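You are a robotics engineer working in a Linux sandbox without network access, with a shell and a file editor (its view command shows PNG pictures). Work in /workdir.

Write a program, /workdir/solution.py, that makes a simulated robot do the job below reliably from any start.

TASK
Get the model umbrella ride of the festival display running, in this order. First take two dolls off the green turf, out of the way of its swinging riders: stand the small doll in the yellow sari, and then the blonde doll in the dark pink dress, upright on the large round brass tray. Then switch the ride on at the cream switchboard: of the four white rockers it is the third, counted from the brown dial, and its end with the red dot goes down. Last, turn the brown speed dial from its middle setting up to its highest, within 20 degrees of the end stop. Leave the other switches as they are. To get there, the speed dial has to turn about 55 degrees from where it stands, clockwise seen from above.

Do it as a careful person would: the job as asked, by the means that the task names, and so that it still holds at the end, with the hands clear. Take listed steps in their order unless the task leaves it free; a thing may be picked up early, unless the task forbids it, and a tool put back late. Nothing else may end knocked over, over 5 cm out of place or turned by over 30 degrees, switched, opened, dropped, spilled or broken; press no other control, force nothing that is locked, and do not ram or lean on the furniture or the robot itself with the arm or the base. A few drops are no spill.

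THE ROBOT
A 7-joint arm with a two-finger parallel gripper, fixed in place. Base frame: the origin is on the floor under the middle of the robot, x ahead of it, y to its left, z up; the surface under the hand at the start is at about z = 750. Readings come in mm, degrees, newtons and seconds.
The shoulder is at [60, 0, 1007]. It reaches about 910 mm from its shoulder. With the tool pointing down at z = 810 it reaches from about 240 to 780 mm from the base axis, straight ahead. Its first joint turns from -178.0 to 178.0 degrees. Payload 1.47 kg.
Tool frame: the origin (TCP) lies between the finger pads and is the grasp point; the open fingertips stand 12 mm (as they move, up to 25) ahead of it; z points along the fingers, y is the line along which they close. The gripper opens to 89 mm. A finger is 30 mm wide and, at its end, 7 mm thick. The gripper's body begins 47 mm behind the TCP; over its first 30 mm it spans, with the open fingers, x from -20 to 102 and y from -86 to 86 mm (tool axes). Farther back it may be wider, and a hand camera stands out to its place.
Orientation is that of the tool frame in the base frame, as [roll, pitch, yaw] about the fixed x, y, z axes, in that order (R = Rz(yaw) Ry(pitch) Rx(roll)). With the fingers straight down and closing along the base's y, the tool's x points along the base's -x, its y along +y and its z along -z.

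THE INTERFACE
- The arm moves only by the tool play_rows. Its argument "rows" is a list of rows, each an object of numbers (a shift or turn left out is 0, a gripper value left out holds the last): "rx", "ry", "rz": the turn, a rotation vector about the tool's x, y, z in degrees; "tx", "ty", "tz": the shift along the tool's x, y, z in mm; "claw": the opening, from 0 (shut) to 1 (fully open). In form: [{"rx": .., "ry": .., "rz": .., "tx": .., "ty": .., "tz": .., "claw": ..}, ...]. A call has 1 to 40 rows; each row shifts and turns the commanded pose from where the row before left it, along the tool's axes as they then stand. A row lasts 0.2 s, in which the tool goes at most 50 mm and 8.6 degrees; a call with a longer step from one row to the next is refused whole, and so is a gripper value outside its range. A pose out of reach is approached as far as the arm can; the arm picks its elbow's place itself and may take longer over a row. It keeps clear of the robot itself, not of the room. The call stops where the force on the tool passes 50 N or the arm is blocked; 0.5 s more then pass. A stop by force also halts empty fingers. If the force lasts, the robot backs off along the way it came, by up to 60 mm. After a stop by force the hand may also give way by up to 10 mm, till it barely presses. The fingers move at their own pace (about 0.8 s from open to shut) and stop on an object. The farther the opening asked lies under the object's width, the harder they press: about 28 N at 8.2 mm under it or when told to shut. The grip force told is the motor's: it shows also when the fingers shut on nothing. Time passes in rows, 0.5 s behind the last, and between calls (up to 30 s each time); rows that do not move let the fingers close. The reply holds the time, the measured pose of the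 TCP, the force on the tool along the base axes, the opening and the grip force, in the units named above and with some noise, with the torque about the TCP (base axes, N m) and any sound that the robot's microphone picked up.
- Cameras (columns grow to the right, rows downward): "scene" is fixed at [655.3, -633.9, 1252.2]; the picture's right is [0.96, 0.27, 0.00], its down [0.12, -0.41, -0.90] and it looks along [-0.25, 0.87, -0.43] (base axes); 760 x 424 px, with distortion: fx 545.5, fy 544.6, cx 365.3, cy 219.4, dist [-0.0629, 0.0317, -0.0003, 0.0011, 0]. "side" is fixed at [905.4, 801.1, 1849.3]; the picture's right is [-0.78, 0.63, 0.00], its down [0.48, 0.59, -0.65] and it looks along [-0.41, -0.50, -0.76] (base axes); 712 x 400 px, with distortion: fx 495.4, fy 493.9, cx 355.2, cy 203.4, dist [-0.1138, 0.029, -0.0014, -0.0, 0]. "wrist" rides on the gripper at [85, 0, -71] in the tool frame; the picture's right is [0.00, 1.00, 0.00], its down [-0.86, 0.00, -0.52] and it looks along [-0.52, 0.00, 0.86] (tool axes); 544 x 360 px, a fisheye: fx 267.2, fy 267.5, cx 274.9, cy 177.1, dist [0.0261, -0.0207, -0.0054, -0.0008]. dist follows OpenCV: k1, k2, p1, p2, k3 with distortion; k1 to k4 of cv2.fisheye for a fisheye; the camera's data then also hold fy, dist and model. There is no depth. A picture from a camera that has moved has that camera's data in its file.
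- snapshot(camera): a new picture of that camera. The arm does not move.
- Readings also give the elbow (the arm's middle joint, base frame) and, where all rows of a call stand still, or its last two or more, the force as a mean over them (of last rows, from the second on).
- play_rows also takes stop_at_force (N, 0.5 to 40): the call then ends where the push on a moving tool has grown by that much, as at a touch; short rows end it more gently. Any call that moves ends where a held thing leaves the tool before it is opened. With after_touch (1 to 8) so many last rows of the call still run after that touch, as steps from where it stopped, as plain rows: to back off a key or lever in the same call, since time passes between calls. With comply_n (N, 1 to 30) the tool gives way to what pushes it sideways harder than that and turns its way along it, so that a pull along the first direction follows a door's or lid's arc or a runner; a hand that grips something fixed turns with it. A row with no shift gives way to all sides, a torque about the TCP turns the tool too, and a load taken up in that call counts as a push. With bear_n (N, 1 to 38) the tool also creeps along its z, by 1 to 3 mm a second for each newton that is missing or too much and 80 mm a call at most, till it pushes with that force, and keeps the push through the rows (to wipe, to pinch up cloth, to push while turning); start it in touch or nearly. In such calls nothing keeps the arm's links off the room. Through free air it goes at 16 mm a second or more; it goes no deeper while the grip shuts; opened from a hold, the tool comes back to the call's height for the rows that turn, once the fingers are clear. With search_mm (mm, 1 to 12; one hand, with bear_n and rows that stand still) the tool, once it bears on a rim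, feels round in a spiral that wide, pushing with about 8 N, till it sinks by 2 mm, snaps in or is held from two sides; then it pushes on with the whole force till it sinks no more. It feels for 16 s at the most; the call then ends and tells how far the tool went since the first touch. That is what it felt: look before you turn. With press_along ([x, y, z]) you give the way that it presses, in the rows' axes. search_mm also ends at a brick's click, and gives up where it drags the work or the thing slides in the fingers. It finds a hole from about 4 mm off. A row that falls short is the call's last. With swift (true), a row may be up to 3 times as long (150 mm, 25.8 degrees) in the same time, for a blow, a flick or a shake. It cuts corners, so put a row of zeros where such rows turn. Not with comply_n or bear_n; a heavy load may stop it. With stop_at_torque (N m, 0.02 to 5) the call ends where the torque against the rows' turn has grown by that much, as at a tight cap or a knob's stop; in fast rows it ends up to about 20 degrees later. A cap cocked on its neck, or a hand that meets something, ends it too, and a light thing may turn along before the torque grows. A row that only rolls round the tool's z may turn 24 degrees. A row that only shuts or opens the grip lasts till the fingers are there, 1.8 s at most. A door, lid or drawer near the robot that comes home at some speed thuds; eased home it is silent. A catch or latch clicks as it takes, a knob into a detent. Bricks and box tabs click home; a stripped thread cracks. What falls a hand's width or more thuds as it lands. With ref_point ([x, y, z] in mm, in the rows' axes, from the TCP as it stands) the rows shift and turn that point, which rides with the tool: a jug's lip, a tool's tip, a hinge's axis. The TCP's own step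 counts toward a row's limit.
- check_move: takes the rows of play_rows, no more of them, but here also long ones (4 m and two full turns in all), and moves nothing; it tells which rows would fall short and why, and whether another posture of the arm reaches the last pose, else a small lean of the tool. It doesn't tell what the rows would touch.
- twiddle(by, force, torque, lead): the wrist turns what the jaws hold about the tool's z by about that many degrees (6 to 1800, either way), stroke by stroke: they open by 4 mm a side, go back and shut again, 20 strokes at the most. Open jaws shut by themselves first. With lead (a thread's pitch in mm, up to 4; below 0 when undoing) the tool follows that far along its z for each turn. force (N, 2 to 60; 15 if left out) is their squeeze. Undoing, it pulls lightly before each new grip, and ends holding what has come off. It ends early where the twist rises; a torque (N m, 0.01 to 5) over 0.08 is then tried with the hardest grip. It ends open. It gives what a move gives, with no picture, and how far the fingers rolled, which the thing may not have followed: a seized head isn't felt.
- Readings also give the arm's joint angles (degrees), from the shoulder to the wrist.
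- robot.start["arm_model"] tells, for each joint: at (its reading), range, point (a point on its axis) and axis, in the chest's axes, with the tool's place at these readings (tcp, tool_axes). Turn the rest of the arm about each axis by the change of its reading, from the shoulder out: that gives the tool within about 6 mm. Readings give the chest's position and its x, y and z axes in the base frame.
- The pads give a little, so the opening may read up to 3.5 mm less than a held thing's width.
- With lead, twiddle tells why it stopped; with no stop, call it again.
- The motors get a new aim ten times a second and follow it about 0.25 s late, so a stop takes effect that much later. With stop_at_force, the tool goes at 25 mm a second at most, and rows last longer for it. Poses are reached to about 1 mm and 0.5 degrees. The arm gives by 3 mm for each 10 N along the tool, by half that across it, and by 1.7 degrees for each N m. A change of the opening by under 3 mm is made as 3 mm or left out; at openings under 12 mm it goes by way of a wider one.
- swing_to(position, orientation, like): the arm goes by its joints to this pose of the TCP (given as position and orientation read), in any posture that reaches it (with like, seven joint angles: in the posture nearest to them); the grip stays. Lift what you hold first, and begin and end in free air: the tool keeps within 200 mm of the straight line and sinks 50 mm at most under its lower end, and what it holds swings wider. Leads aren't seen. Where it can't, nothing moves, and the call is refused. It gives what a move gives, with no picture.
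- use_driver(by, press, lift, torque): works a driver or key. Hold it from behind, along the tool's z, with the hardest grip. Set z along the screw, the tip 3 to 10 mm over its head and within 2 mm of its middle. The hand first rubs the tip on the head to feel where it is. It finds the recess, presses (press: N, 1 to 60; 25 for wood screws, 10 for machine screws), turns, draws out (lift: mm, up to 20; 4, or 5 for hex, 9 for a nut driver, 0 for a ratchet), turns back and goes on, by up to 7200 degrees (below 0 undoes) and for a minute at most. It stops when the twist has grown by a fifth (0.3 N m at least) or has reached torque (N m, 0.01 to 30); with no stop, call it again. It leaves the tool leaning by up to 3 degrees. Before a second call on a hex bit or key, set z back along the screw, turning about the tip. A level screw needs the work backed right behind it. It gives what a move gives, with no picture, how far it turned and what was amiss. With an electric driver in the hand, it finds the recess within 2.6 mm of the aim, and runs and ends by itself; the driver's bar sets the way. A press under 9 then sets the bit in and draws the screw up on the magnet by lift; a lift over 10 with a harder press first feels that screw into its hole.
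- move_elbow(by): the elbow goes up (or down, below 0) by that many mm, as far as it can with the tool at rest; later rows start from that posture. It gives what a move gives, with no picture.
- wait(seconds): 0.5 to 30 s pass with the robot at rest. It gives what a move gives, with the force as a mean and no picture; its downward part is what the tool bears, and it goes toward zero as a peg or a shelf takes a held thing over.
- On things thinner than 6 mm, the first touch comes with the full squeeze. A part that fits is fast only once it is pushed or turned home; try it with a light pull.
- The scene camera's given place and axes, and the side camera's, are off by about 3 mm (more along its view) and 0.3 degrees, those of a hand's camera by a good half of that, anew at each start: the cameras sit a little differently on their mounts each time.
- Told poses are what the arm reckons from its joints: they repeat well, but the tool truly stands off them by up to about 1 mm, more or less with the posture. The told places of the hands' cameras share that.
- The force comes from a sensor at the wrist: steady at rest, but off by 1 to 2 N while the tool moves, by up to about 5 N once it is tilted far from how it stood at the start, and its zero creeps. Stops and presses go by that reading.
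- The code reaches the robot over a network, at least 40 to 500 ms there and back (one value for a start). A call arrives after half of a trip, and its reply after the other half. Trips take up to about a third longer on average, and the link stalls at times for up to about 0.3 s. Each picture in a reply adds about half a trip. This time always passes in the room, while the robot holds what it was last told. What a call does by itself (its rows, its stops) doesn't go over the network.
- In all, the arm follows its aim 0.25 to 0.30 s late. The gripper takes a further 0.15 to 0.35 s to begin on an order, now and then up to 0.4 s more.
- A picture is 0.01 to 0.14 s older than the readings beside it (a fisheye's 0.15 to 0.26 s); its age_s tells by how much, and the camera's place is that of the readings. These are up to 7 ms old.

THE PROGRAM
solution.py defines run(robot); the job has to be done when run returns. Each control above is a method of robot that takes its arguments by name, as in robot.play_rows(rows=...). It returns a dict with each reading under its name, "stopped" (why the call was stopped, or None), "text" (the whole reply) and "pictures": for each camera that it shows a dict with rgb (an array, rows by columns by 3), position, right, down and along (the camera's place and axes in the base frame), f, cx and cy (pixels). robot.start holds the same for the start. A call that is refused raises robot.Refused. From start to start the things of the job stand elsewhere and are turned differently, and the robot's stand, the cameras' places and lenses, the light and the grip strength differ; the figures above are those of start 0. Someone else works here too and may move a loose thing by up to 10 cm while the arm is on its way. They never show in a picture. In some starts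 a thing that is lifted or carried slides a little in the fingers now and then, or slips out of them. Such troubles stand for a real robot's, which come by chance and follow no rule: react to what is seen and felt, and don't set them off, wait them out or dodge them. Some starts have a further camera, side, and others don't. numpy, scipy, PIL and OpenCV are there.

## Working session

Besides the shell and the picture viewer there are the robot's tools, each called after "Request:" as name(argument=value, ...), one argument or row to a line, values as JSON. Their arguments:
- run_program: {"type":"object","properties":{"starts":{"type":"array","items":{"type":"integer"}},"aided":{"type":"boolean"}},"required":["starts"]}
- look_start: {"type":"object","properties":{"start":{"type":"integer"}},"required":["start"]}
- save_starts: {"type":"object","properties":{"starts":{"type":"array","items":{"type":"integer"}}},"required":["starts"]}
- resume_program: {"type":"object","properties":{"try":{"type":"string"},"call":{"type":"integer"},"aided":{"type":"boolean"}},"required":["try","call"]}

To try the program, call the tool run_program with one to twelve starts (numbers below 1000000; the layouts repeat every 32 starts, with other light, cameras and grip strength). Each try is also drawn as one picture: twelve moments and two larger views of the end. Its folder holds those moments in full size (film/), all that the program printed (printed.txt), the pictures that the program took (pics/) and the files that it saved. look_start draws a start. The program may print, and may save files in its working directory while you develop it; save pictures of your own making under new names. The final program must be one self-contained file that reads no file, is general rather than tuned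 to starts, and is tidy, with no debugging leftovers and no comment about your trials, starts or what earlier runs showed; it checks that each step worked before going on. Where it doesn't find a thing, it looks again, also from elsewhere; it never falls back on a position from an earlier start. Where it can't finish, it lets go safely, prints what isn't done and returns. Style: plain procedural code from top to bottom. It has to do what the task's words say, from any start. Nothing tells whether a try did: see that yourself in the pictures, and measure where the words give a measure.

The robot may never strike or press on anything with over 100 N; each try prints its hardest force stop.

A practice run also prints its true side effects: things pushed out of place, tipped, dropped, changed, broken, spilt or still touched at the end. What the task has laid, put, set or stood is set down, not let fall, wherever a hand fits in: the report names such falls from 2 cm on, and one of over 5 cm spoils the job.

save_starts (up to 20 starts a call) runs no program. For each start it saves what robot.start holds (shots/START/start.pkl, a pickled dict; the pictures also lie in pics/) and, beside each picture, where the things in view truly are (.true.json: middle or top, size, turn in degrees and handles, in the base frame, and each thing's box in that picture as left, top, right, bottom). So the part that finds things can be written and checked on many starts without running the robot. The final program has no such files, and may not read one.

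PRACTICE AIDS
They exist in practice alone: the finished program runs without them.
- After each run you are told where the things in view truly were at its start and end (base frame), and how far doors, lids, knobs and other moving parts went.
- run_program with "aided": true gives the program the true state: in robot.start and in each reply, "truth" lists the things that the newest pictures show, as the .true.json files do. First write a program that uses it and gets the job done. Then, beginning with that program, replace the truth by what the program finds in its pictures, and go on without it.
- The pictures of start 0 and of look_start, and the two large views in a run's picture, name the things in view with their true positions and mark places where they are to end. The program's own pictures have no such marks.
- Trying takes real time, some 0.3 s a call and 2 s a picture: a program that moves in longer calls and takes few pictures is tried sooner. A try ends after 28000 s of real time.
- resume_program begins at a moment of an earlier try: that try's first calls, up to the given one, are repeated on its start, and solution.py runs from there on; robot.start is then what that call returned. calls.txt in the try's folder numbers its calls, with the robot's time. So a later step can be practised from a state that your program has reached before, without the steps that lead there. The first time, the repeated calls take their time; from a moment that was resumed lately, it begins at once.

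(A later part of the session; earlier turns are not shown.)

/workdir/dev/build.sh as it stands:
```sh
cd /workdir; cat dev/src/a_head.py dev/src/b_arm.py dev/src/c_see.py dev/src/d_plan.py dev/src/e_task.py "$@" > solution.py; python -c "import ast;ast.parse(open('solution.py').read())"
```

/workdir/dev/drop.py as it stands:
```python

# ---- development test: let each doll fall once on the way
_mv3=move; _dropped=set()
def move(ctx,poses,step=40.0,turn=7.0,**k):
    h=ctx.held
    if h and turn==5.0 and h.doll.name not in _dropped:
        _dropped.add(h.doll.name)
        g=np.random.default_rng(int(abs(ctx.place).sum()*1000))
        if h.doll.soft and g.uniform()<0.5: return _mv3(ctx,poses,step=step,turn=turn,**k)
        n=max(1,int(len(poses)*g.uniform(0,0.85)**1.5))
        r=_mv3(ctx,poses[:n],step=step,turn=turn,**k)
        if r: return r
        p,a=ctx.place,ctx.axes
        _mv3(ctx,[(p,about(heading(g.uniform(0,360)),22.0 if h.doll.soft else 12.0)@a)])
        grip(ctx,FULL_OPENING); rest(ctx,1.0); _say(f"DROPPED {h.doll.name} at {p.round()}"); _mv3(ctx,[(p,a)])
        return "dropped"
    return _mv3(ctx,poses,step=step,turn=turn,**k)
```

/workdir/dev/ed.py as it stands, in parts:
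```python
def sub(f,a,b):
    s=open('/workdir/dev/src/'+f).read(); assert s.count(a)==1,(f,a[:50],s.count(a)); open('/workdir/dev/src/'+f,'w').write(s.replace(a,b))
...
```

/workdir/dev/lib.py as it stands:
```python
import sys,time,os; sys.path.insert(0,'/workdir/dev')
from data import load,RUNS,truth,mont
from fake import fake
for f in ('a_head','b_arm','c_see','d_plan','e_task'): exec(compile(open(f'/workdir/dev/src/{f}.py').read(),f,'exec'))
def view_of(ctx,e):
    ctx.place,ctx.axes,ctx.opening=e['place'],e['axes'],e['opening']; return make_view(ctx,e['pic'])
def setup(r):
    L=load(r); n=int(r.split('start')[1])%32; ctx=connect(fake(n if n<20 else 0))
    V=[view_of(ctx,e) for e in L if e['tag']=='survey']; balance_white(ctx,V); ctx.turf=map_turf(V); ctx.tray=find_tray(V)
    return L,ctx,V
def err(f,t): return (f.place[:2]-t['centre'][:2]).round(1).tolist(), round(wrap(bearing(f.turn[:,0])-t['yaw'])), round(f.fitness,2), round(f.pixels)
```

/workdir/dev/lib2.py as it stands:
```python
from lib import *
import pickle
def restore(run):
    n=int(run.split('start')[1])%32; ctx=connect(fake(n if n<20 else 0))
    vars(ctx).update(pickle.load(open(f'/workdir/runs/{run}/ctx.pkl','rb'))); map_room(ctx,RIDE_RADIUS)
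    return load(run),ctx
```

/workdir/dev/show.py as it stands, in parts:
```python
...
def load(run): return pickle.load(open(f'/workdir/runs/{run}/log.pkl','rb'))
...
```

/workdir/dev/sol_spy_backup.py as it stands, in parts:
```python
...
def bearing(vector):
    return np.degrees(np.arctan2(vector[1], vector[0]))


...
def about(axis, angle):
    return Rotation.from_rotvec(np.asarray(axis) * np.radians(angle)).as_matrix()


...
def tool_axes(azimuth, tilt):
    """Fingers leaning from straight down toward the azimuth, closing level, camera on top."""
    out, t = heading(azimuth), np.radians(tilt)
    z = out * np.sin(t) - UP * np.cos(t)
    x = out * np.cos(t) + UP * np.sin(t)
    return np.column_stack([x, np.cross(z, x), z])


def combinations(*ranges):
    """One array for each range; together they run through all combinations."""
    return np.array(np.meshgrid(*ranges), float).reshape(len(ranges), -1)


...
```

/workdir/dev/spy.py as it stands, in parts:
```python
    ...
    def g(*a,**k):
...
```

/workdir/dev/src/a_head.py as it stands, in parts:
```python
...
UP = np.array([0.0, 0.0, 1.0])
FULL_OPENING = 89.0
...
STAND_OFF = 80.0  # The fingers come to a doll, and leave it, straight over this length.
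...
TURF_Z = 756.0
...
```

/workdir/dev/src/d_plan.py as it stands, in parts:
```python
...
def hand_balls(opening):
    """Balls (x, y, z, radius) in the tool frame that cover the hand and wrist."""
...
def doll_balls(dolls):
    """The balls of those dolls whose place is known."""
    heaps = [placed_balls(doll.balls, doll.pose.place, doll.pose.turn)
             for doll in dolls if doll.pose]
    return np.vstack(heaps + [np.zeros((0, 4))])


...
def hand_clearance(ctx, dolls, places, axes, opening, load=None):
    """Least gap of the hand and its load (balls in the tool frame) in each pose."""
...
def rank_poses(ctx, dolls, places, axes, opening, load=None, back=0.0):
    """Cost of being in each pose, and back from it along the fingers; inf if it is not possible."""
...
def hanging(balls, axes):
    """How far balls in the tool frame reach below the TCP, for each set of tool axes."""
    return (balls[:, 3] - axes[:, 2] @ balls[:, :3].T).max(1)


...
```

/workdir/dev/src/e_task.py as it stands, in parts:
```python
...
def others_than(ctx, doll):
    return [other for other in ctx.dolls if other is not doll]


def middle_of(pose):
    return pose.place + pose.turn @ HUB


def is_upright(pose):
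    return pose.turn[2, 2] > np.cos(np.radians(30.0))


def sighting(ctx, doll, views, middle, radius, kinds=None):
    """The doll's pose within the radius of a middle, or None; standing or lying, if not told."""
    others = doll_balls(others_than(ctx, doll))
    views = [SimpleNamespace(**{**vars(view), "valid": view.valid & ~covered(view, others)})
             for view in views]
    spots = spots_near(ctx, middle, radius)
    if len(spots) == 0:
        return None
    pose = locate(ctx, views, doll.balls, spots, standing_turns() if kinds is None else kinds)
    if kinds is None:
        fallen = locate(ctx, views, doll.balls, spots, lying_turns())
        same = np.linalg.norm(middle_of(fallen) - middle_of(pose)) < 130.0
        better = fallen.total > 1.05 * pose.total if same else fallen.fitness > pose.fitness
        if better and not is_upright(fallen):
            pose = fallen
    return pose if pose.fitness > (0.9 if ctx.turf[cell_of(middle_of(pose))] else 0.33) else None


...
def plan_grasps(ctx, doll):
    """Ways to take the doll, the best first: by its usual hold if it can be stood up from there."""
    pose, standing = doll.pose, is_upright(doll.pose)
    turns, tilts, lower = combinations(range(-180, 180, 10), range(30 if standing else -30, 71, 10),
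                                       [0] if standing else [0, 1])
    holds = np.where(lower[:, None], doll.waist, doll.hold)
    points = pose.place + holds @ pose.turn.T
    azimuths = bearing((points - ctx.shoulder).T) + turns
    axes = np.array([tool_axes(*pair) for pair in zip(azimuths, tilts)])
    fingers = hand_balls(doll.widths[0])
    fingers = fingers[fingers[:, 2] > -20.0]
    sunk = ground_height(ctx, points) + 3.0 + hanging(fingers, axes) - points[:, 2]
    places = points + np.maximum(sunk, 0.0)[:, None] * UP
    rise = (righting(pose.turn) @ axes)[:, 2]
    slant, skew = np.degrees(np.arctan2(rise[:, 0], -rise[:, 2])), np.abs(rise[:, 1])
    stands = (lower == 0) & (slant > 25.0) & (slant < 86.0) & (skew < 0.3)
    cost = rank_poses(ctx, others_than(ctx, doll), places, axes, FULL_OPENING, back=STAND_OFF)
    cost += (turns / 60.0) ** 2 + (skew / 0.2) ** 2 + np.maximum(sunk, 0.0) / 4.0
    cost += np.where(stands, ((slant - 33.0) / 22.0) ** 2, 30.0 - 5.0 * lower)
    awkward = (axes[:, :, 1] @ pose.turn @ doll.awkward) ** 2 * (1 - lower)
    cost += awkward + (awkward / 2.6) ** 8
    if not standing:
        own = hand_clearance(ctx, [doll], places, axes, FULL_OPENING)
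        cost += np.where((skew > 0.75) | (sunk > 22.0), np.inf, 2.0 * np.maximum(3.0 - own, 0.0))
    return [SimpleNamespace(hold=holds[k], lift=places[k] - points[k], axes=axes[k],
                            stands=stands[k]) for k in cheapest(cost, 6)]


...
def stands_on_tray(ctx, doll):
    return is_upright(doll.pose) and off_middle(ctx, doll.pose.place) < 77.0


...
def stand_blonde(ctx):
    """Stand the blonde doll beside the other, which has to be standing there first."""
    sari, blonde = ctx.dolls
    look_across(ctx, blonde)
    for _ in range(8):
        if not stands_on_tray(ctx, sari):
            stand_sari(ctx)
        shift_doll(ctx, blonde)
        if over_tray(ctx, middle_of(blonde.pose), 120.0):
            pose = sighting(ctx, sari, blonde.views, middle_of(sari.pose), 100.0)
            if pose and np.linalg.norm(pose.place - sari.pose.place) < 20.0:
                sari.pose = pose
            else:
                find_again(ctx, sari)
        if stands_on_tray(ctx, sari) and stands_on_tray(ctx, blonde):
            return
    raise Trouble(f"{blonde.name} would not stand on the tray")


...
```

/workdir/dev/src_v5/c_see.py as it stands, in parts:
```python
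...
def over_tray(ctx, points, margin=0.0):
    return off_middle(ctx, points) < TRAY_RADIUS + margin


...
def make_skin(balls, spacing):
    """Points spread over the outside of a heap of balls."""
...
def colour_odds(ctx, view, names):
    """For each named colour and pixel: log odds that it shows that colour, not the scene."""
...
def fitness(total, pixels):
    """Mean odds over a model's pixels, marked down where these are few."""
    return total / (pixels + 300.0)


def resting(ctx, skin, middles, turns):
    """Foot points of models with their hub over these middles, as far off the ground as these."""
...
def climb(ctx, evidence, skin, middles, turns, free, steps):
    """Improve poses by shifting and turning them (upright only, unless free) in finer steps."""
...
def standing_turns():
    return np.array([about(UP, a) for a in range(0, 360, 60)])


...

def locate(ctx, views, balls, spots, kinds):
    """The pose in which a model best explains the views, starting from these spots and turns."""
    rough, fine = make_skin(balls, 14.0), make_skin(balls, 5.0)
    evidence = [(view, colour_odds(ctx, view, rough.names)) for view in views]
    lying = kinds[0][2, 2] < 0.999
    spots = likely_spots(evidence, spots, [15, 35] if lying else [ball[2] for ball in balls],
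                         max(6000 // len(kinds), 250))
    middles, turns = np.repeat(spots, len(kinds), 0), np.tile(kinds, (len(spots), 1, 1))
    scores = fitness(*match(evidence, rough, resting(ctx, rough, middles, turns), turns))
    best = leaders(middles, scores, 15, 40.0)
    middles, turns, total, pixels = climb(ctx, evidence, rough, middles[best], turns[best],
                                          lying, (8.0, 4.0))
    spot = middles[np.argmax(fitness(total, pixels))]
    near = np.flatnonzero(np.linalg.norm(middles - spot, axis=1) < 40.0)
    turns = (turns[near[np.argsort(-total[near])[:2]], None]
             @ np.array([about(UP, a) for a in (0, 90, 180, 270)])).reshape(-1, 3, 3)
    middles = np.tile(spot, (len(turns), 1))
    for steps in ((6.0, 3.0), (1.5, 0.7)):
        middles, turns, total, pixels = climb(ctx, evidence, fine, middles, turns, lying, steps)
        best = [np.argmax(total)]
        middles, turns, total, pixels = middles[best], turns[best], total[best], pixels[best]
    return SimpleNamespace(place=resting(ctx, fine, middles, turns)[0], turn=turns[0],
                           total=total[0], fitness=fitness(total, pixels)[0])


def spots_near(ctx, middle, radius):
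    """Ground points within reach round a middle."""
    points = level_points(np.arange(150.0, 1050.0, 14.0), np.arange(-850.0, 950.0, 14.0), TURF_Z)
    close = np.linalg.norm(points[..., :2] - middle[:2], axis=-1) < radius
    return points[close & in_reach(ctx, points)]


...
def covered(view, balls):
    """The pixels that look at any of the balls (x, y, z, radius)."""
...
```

```bash
cd /workdir/dev; cat > t25.py <<'E'
from lib2 import *
for run in sys.argv[1:]:
    L,ctx=restore(run)
    M=pickle.load(open(f'/workdir/runs/{run}/moves.pkl','rb')); ctx.robot.start.update(M['start'])
    doll=ctx.dolls[1]; pose=doll.pose
    print(run,middle_of(pose).round(),pose.turn[:,2].round(2),'ride',ctx.ride.round())
    for hz in (145,96,52,25,10):
        turns,tilts,rolls=combinations(range(-90,91,10),range(0,81,10),[-40,-20,0,20,40])
        point=pose.place+pose.turn@np.array([0,0,hz])
        axes=np.array([tool_axes(bearing(point-ctx.shoulder)+a,t)@about(UP,r) for a,t,r in zip(turns,tilts,rolls)])
        f=hand_balls(50); f=f[f[:,2]>-20]
        sunk=TURF_Z+3+hanging(f,axes)-point[2]; places=point+np.maximum(sunk,0)[:,None]*UP
        cost=rank_poses(ctx,[ctx.dolls[0]],places,axes,FULL_OPENING,back=STAND_OFF)
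        skew=np.abs(axes[:,:,1]@pose.turn[:,2]); own=hand_clearance(ctx,[doll],places,axes,FULL_OPENING)
        ok=np.isfinite(cost)&(sunk<22)
        print(' hold',hz,'feasible',ok.sum())
        for k in sorted(np.nonzero(ok)[0],key=lambda k:skew[k]+max(0,-own[k])/30)[:4]: print('    turn',turns[k],'tilt',tilts[k],'roll',rolls[k],f'skew {skew[k]:.2f} sunk {sunk[k]:.0f} own {own[k]:.0f} cost {cost[k]:.0f}')
E
python t25.py 035_start1111 035_start1124
```

```text
035_start1111 [934.  59. 785.] [0.13 0.99 0.05] ride [803. 216. 756.]
 hold 145 feasible 0
 hold 96 feasible 0
 hold 52 feasible 0
 hold 25 feasible 0
 hold 10 feasible 0
035_start1124 [864.  13. 789.] [-0.16  0.99  0.04] ride [860. 168. 756.]
 hold 145 feasible 0
 hold 96 feasible 0
 hold 52 feasible 40
    turn 50.0 tilt 40.0 roll -40.0 skew 0.25 sunk 7 own 5 cost 23
    turn 40.0 tilt 30.0 roll -40.0 skew 0.37 sunk 5 own 2 cost 32
    turn 40.0 tilt 40.0 roll -40.0 skew 0.40 sunk 7 own 5 cost 18
    turn -20.0 tilt 30.0 roll 40.0 skew 0.40 sunk 5 own 0 cost 18
 hold 25 feasible 57
    turn -30.0 tilt 30.0 roll 40.0 skew 0.21 sunk 6 own 13 cost 11
    turn -30.0 tilt 40.0 roll 40.0 skew 0.26 sunk 8 own 5 cost 17
    turn -20.0 tilt 30.0 roll 40.0 skew 0.37 sunk 6 own 9 cost 8
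    turn -20.0 tilt 40.0 roll 40.0 skew 0.41 sunk 8 own 5 cost 17
 hold 10 feasible 61
    turn -30.0 tilt 30.0 roll 40.0 skew 0.20 sunk 7 own 13 cost 11
    turn -30.0 tilt 40.0 roll 40.0 skew 0.24 sunk 9 own 5 cost 17
    turn -20.0 tilt 30.0 roll 40.0 skew 0.35 sunk 7 own 11 cost 9
    turn -20.0 tilt 40.0 roll 40.0 skew 0.39 sunk 9 own 5 cost 20
```

```bash
cd /workdir/dev; sed -n '/^def resting/,/^def leaders/p' src/c_see.py; cat > t26.py <<'E'
from lib2 import *
import re,glob
from multiprocessing import Pool
def job(run):
    out=[]
    try: L,ctx=restore(run)
    except Exception as e: return []
    lines=open(f'/workdir/runs/{run}/log.txt').read().split('\n')
    for a,b,c in zip(lines,lines[1:],lines[2:]):
        m=re.search(r'sighting -> pose\(\[(-?\d+), (-?\d+), (\d+)\] y(-?\d+) t0 .*\[(ye|bl) .* t(\d+)\]',c)
        if not(m and 'look_at' in a and 'look_at' in b): continue
        V=[view_of(ctx,L[int(re.search(r'view(\d+)',x)[1])]) for x in(a,b)]
        doll=ctx.dolls[m[5]=='bl']; mid=np.array([float(m[1]),float(m[2]),TURF_Z])
        e=L[int(re.search(r'view(\d+)',b)[1])]
        oth=ctx.dolls[m[5]!='bl']
        if m[5]=='bl':
            ob=doll_balls([oth]); V=[SimpleNamespace(**{**vars(v),"valid":v.valid&~covered(v,ob)}) for v in V]
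        fine=make_skin(doll.balls,5.0); ev=[(v,colour_odds(ctx,v,fine.names)) for v in V]
        t0=time.process_time()
        m0,r0,tot0,px0=climb(ctx,ev,fine,mid[None],about(UP,float(m[4]))[None],False,(1.5,0.7))
        m1,r1,tot1,px1=climb(ctx,ev,fine,m0,r0,True,(6.0,3.0,1.5))
        out.append((int(m[6]),m[5],round(np.degrees(np.arccos(min(r1[0,2,2],1)))),round(tot1[0]/tot0[0],3),round(fitness(tot0,px0)[0],2),bool(over_tray(ctx,mid)),run,round(time.process_time()-t0,1)))
    return out
runs=[os.path.basename(os.path.dirname(p)) for p in sorted(glob.glob('/workdir/runs/0[23]*/ctx.pkl'))][-46:]
with Pool(8) as P: R=sum(P.map(job,runs),[])
for n in('ye','bl'):
    X=[r for r in R if r[1]==n and r[0]<3]
    print(n,len(X),'tilt pct',np.percentile([r[2] for r in X],[50,90,100]),'gain',np.percentile([r[3] for r in X],[50,90,100]))
    for r in sorted(X,key=lambda r:-r[2])[:4]+sorted(X,key=lambda r:-r[3])[:3]: print('  ',r)
for r in R:
    if r[0]>=3: print(r)
E
nproc; OMP_NUM_THREADS=1 timeout 560 python t26.py
```

```text
def resting(ctx, skin, middles, turns):
    """Foot points of models with their hub over these middles, as far off the ground as these."""
    places = middles - turns @ HUB
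    places[:, 2] = ground_height(ctx, middles) + np.maximum(middles[:, 2] - TURF_Z, 0.0)
    tipped = turns[:, 2, 2] < 0.999
    places[tipped, 2] -= (turns[tipped, 2] @ skin.points.T).min(1)
    return places


def climb(ctx, evidence, skin, middles, turns, free, steps):
    """Improve poses by shifting and turning them (upright only, unless free) in finer steps."""
    moves = np.eye(6) if free else np.eye(6)[[0, 1, 5]]
    moves = np.vstack([np.zeros(6), moves, -moves])
    for step in steps:
        spun = Rotation.from_rotvec(moves[:, 3:] * 2.0 * step, degrees=True).as_matrix()
        for _ in range(8):
            new_middles = (middles[:, None] + step * moves[:, :3]).reshape(-1, 3)
            new_turns = (turns[:, None] @ spun).reshape(-1, 3, 3)
            total, pixels = match(evidence, skin, resting(ctx, skin, new_middles, new_turns),
                                  new_turns)
            choice = total.reshape(len(middles), -1).argmax(1)
            best = choice + len(moves) * np.arange(len(middles))
            middles, turns = new_middles[best], new_turns[best]
            if not choice.any():
                break
    return middles, turns, total[best], pixels[best]


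def leaders(middles, scores, count, apart):
2
ye 50 tilt pct [0. 0. 0.] gain [1.     1.0004 1.01  ]
   (0, 'ye', 0, np.float64(1.0), np.float64(2.05), False, '025_start325', 0.0)
   (0, 'ye', 0, np.float64(1.0), np.float64(1.44), True, '025_start325', 0.0)
   (0, 'ye', 0, np.float64(1.0), np.float64(1.86), False, '025_start328', 0.0)
   (0, 'ye', 0, np.float64(1.0), np.float64(1.61), True, '025_start328', 0.0)
   (0, 'ye', 0, np.float64(1.01), np.float64(1.94), True, '034_start1005', 0.0)
   (0, 'ye', 0, np.float64(1.007), np.float64(1.35), True, '029_start979', 0.0)
   (0, 'ye', 0, np.float64(1.006), np.float64(1.54), True, '029_start963', 0.0)
bl 34 tilt pct [0. 0. 3.] gain [1.     1.0044 1.51  ]
   (0, 'bl', 3, np.float64(1.51), np.float64(0.72), False, '028_start654', 0.1)
   (0, 'bl', 0, np.float64(1.005), np.float64(1.84), False, '025_start325', 0.0)
   (0, 'bl', 0, np.float64(1.0), np.float64(1.29), True, '025_start325', 0.0)
   (0, 'bl', 0, np.float64(1.0), np.float64(1.92), False, '025_start328', 0.0)
   (0, 'bl', 3, np.float64(1.51), np.float64(0.72), False, '028_start654', 0.1)
   (0, 'bl', 0, np.float64(1.009), np.float64(1.23), True, '034_start1005', 0.0)
   (0, 'bl', 0, np.float64(1.005), np.float64(1.84), False, '025_start325', 0.0)
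(21, 'ye', 18, np.float64(1.268), np.float64(0.96), True, '035_start1124', 0.0)
```

```bash
cd /workdir/dev; cat > p3.py <<'E'
from ed import *
sub('c_see.py','def locate(ctx, views, balls, spots, kinds):','def locate(ctx, views, balls, spots, kinds, may_lean=False):')
sub('c_see.py','''    return SimpleNamespace(place=resting(ctx, fine''','''    if may_lean:
        leant = climb(ctx, evidence, fine, middles, turns, True, (6.0, 3.0, 1.5))
        if leant[2][0] > 1.1 * total[0]:
            middles, turns, total, pixels = leant
    return SimpleNamespace(place=resting(ctx, fine''')
sub('e_task.py','''def is_upright(pose):
    return pose.turn[2, 2] > np.cos(np.radians(30.0))''','''def is_upright(pose, within=30.0):
    return pose.turn[2, 2] > np.cos(np.radians(within))''')
sub('e_task.py','''    pose = locate(ctx, views, doll.balls, spots, standing_turns() if kinds is None else kinds)
    if kinds is None:
''','''    if kinds is not None:
        pose = locate(ctx, views, doll.balls, spots, kinds)
    else:
        pose = locate(ctx, views, doll.balls, spots, standing_turns(), may_lean=True)
''')
sub('e_task.py','return is_upright(doll.pose) and off_middle','return is_upright(doll.pose, 10.0) and off_middle')
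sub('e_task.py','if pose and np.linalg.norm(pose.place - sari.pose.place) < 20.0:','if pose and is_upright(pose, 10.0) and np.linalg.norm(pose.place - sari.pose.place) < 20:')
sub('e_task.py','''    turns, tilts, lower = combinations(range(-180, 180, 10), range(30 if standing else -30, 71, 10),
                                       [0] if standing else [0, 1])
''','''    ways = (range(30, 71, 10), [0], [0]) if standing else (range(-30, 71, 10), [-40, 0, 40], [0, 1])
    turns, tilts, rolls, lower = combinations(range(-180, 180, 10), *ways)
''')
sub('e_task.py','''    axes = np.array([tool_axes(*pair) for pair in zip(azimuths, tilts)])
    fingers = hand_balls''','''    axes = np.array([tool_axes(a, t) @ about(UP, r) for a, t, r in zip(azimuths, tilts, rolls)])
    fingers = hand_balls''')
sub('e_task.py','''    cost += (turns / 60.0) ** 2 + (skew / 0.2) ** 2 + np.maximum(sunk, 0.0) / 4.0
''','''    cost += (turns / 60.0) ** 2 + (rolls / 12.0) ** 2 + (skew / 0.2) ** 2 + sunk.clip(0.0) / 4.0
''')
E
python p3.py; cd ..; sh dev/build.sh; python dev/lint.py; cd dev; cat > t27.py <<'E'
from lib2 import *
import re,glob
from multiprocessing import Pool
def job(run):
    out=[]
    try: L,ctx=restore(run)
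    except Exception as e: return []
    lines=open(f'/workdir/runs/{run}/log.txt').read().split('\n'); last=None
    for a,b,c in zip(lines,lines[1:],lines[2:]):
        if 'look_at' in a and 'look_at' in b and re.search(r'sighting -> pose.* t0 .*\[bl',c): last=(a,b)
    if last is None or not all(over_tray(ctx,d.pose.place) for d in ctx.dolls): return []
    V=[view_of(ctx,L[int(re.search(r'view(\d+)',x)[1])]) for x in last]
    for doll in ctx.dolls:
        ob=doll_balls(others_than(ctx,doll)); W=[SimpleNamespace(**{**vars(v),"valid":v.valid&~covered(v,ob)}) for v in V]
        p=locate(ctx,W,doll.balls,spots_near(ctx,middle_of(doll.pose),40.0),standing_turns(),True)
        out.append((run,doll.soft,round(np.degrees(np.arccos(min(p.turn[2,2],1)))),round(p.fitness,2),round(p.place[2]),round(np.linalg.norm(p.place-doll.pose.place))))
    return out
runs=[os.path.basename(os.path.dirname(p)) for p in sorted(glob.glob('/workdir/runs/0[23]*/ctx.pkl'))][-60:]
with Pool(2) as P: R=sum(P.map(job,runs),[])
print(len(R)); [print(r) for r in R if r[2]>0 or r[4]>755 or r[5]>8]
for run in ('035_start1124','035_start1111','034_start26'):
    L,ctx=restore(run); M=pickle.load(open(f'/workdir/runs/{run}/moves.pkl','rb')); ctx.robot.start.update(M['start'])
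    t0=time.process_time(); G=plan_grasps(ctx,ctx.dolls[1]); print(run,round(time.process_time()-t0,1),[(g.hold[2],g.axes[:,2].round(2).tolist(),g.axes[2,1].round(2)) for g in G[:3]])
E
OMP_NUM_THREADS=1 timeout 560 python t27.py
```

```text
lint done 1682
90
035_start1124 0.7 [(np.float64(52.0), [0.39, 0.32, -0.87], np.float64(-0.32)), (np.float64(52.0), [0.5, 0.41, -0.77], np.float64(0.41)), (np.float64(52.0), [0.42, 0.49, -0.77], np.float64(0.41))]
035_start1111 0.6 []
034_start26 0.6 [(np.float64(52.0), [0.45, -0.22, -0.87], np.float64(0.32)), (np.float64(52.0), [0.31, -0.15, -0.94], np.float64(0.22)), (np.float64(52.0), [0.4, -0.29, -0.87], np.float64(0.32))]
```

```bash
cd /workdir; sh dev/build.sh dev/spy.py dev/drop.py; python -c "print([n%32 for n in (1124,122,1153,1154,1157,1160,1163,1164,1167,1174)])"
```

```text
[4, 26, 1, 2, 5, 8, 11, 12, 15, 22]
```

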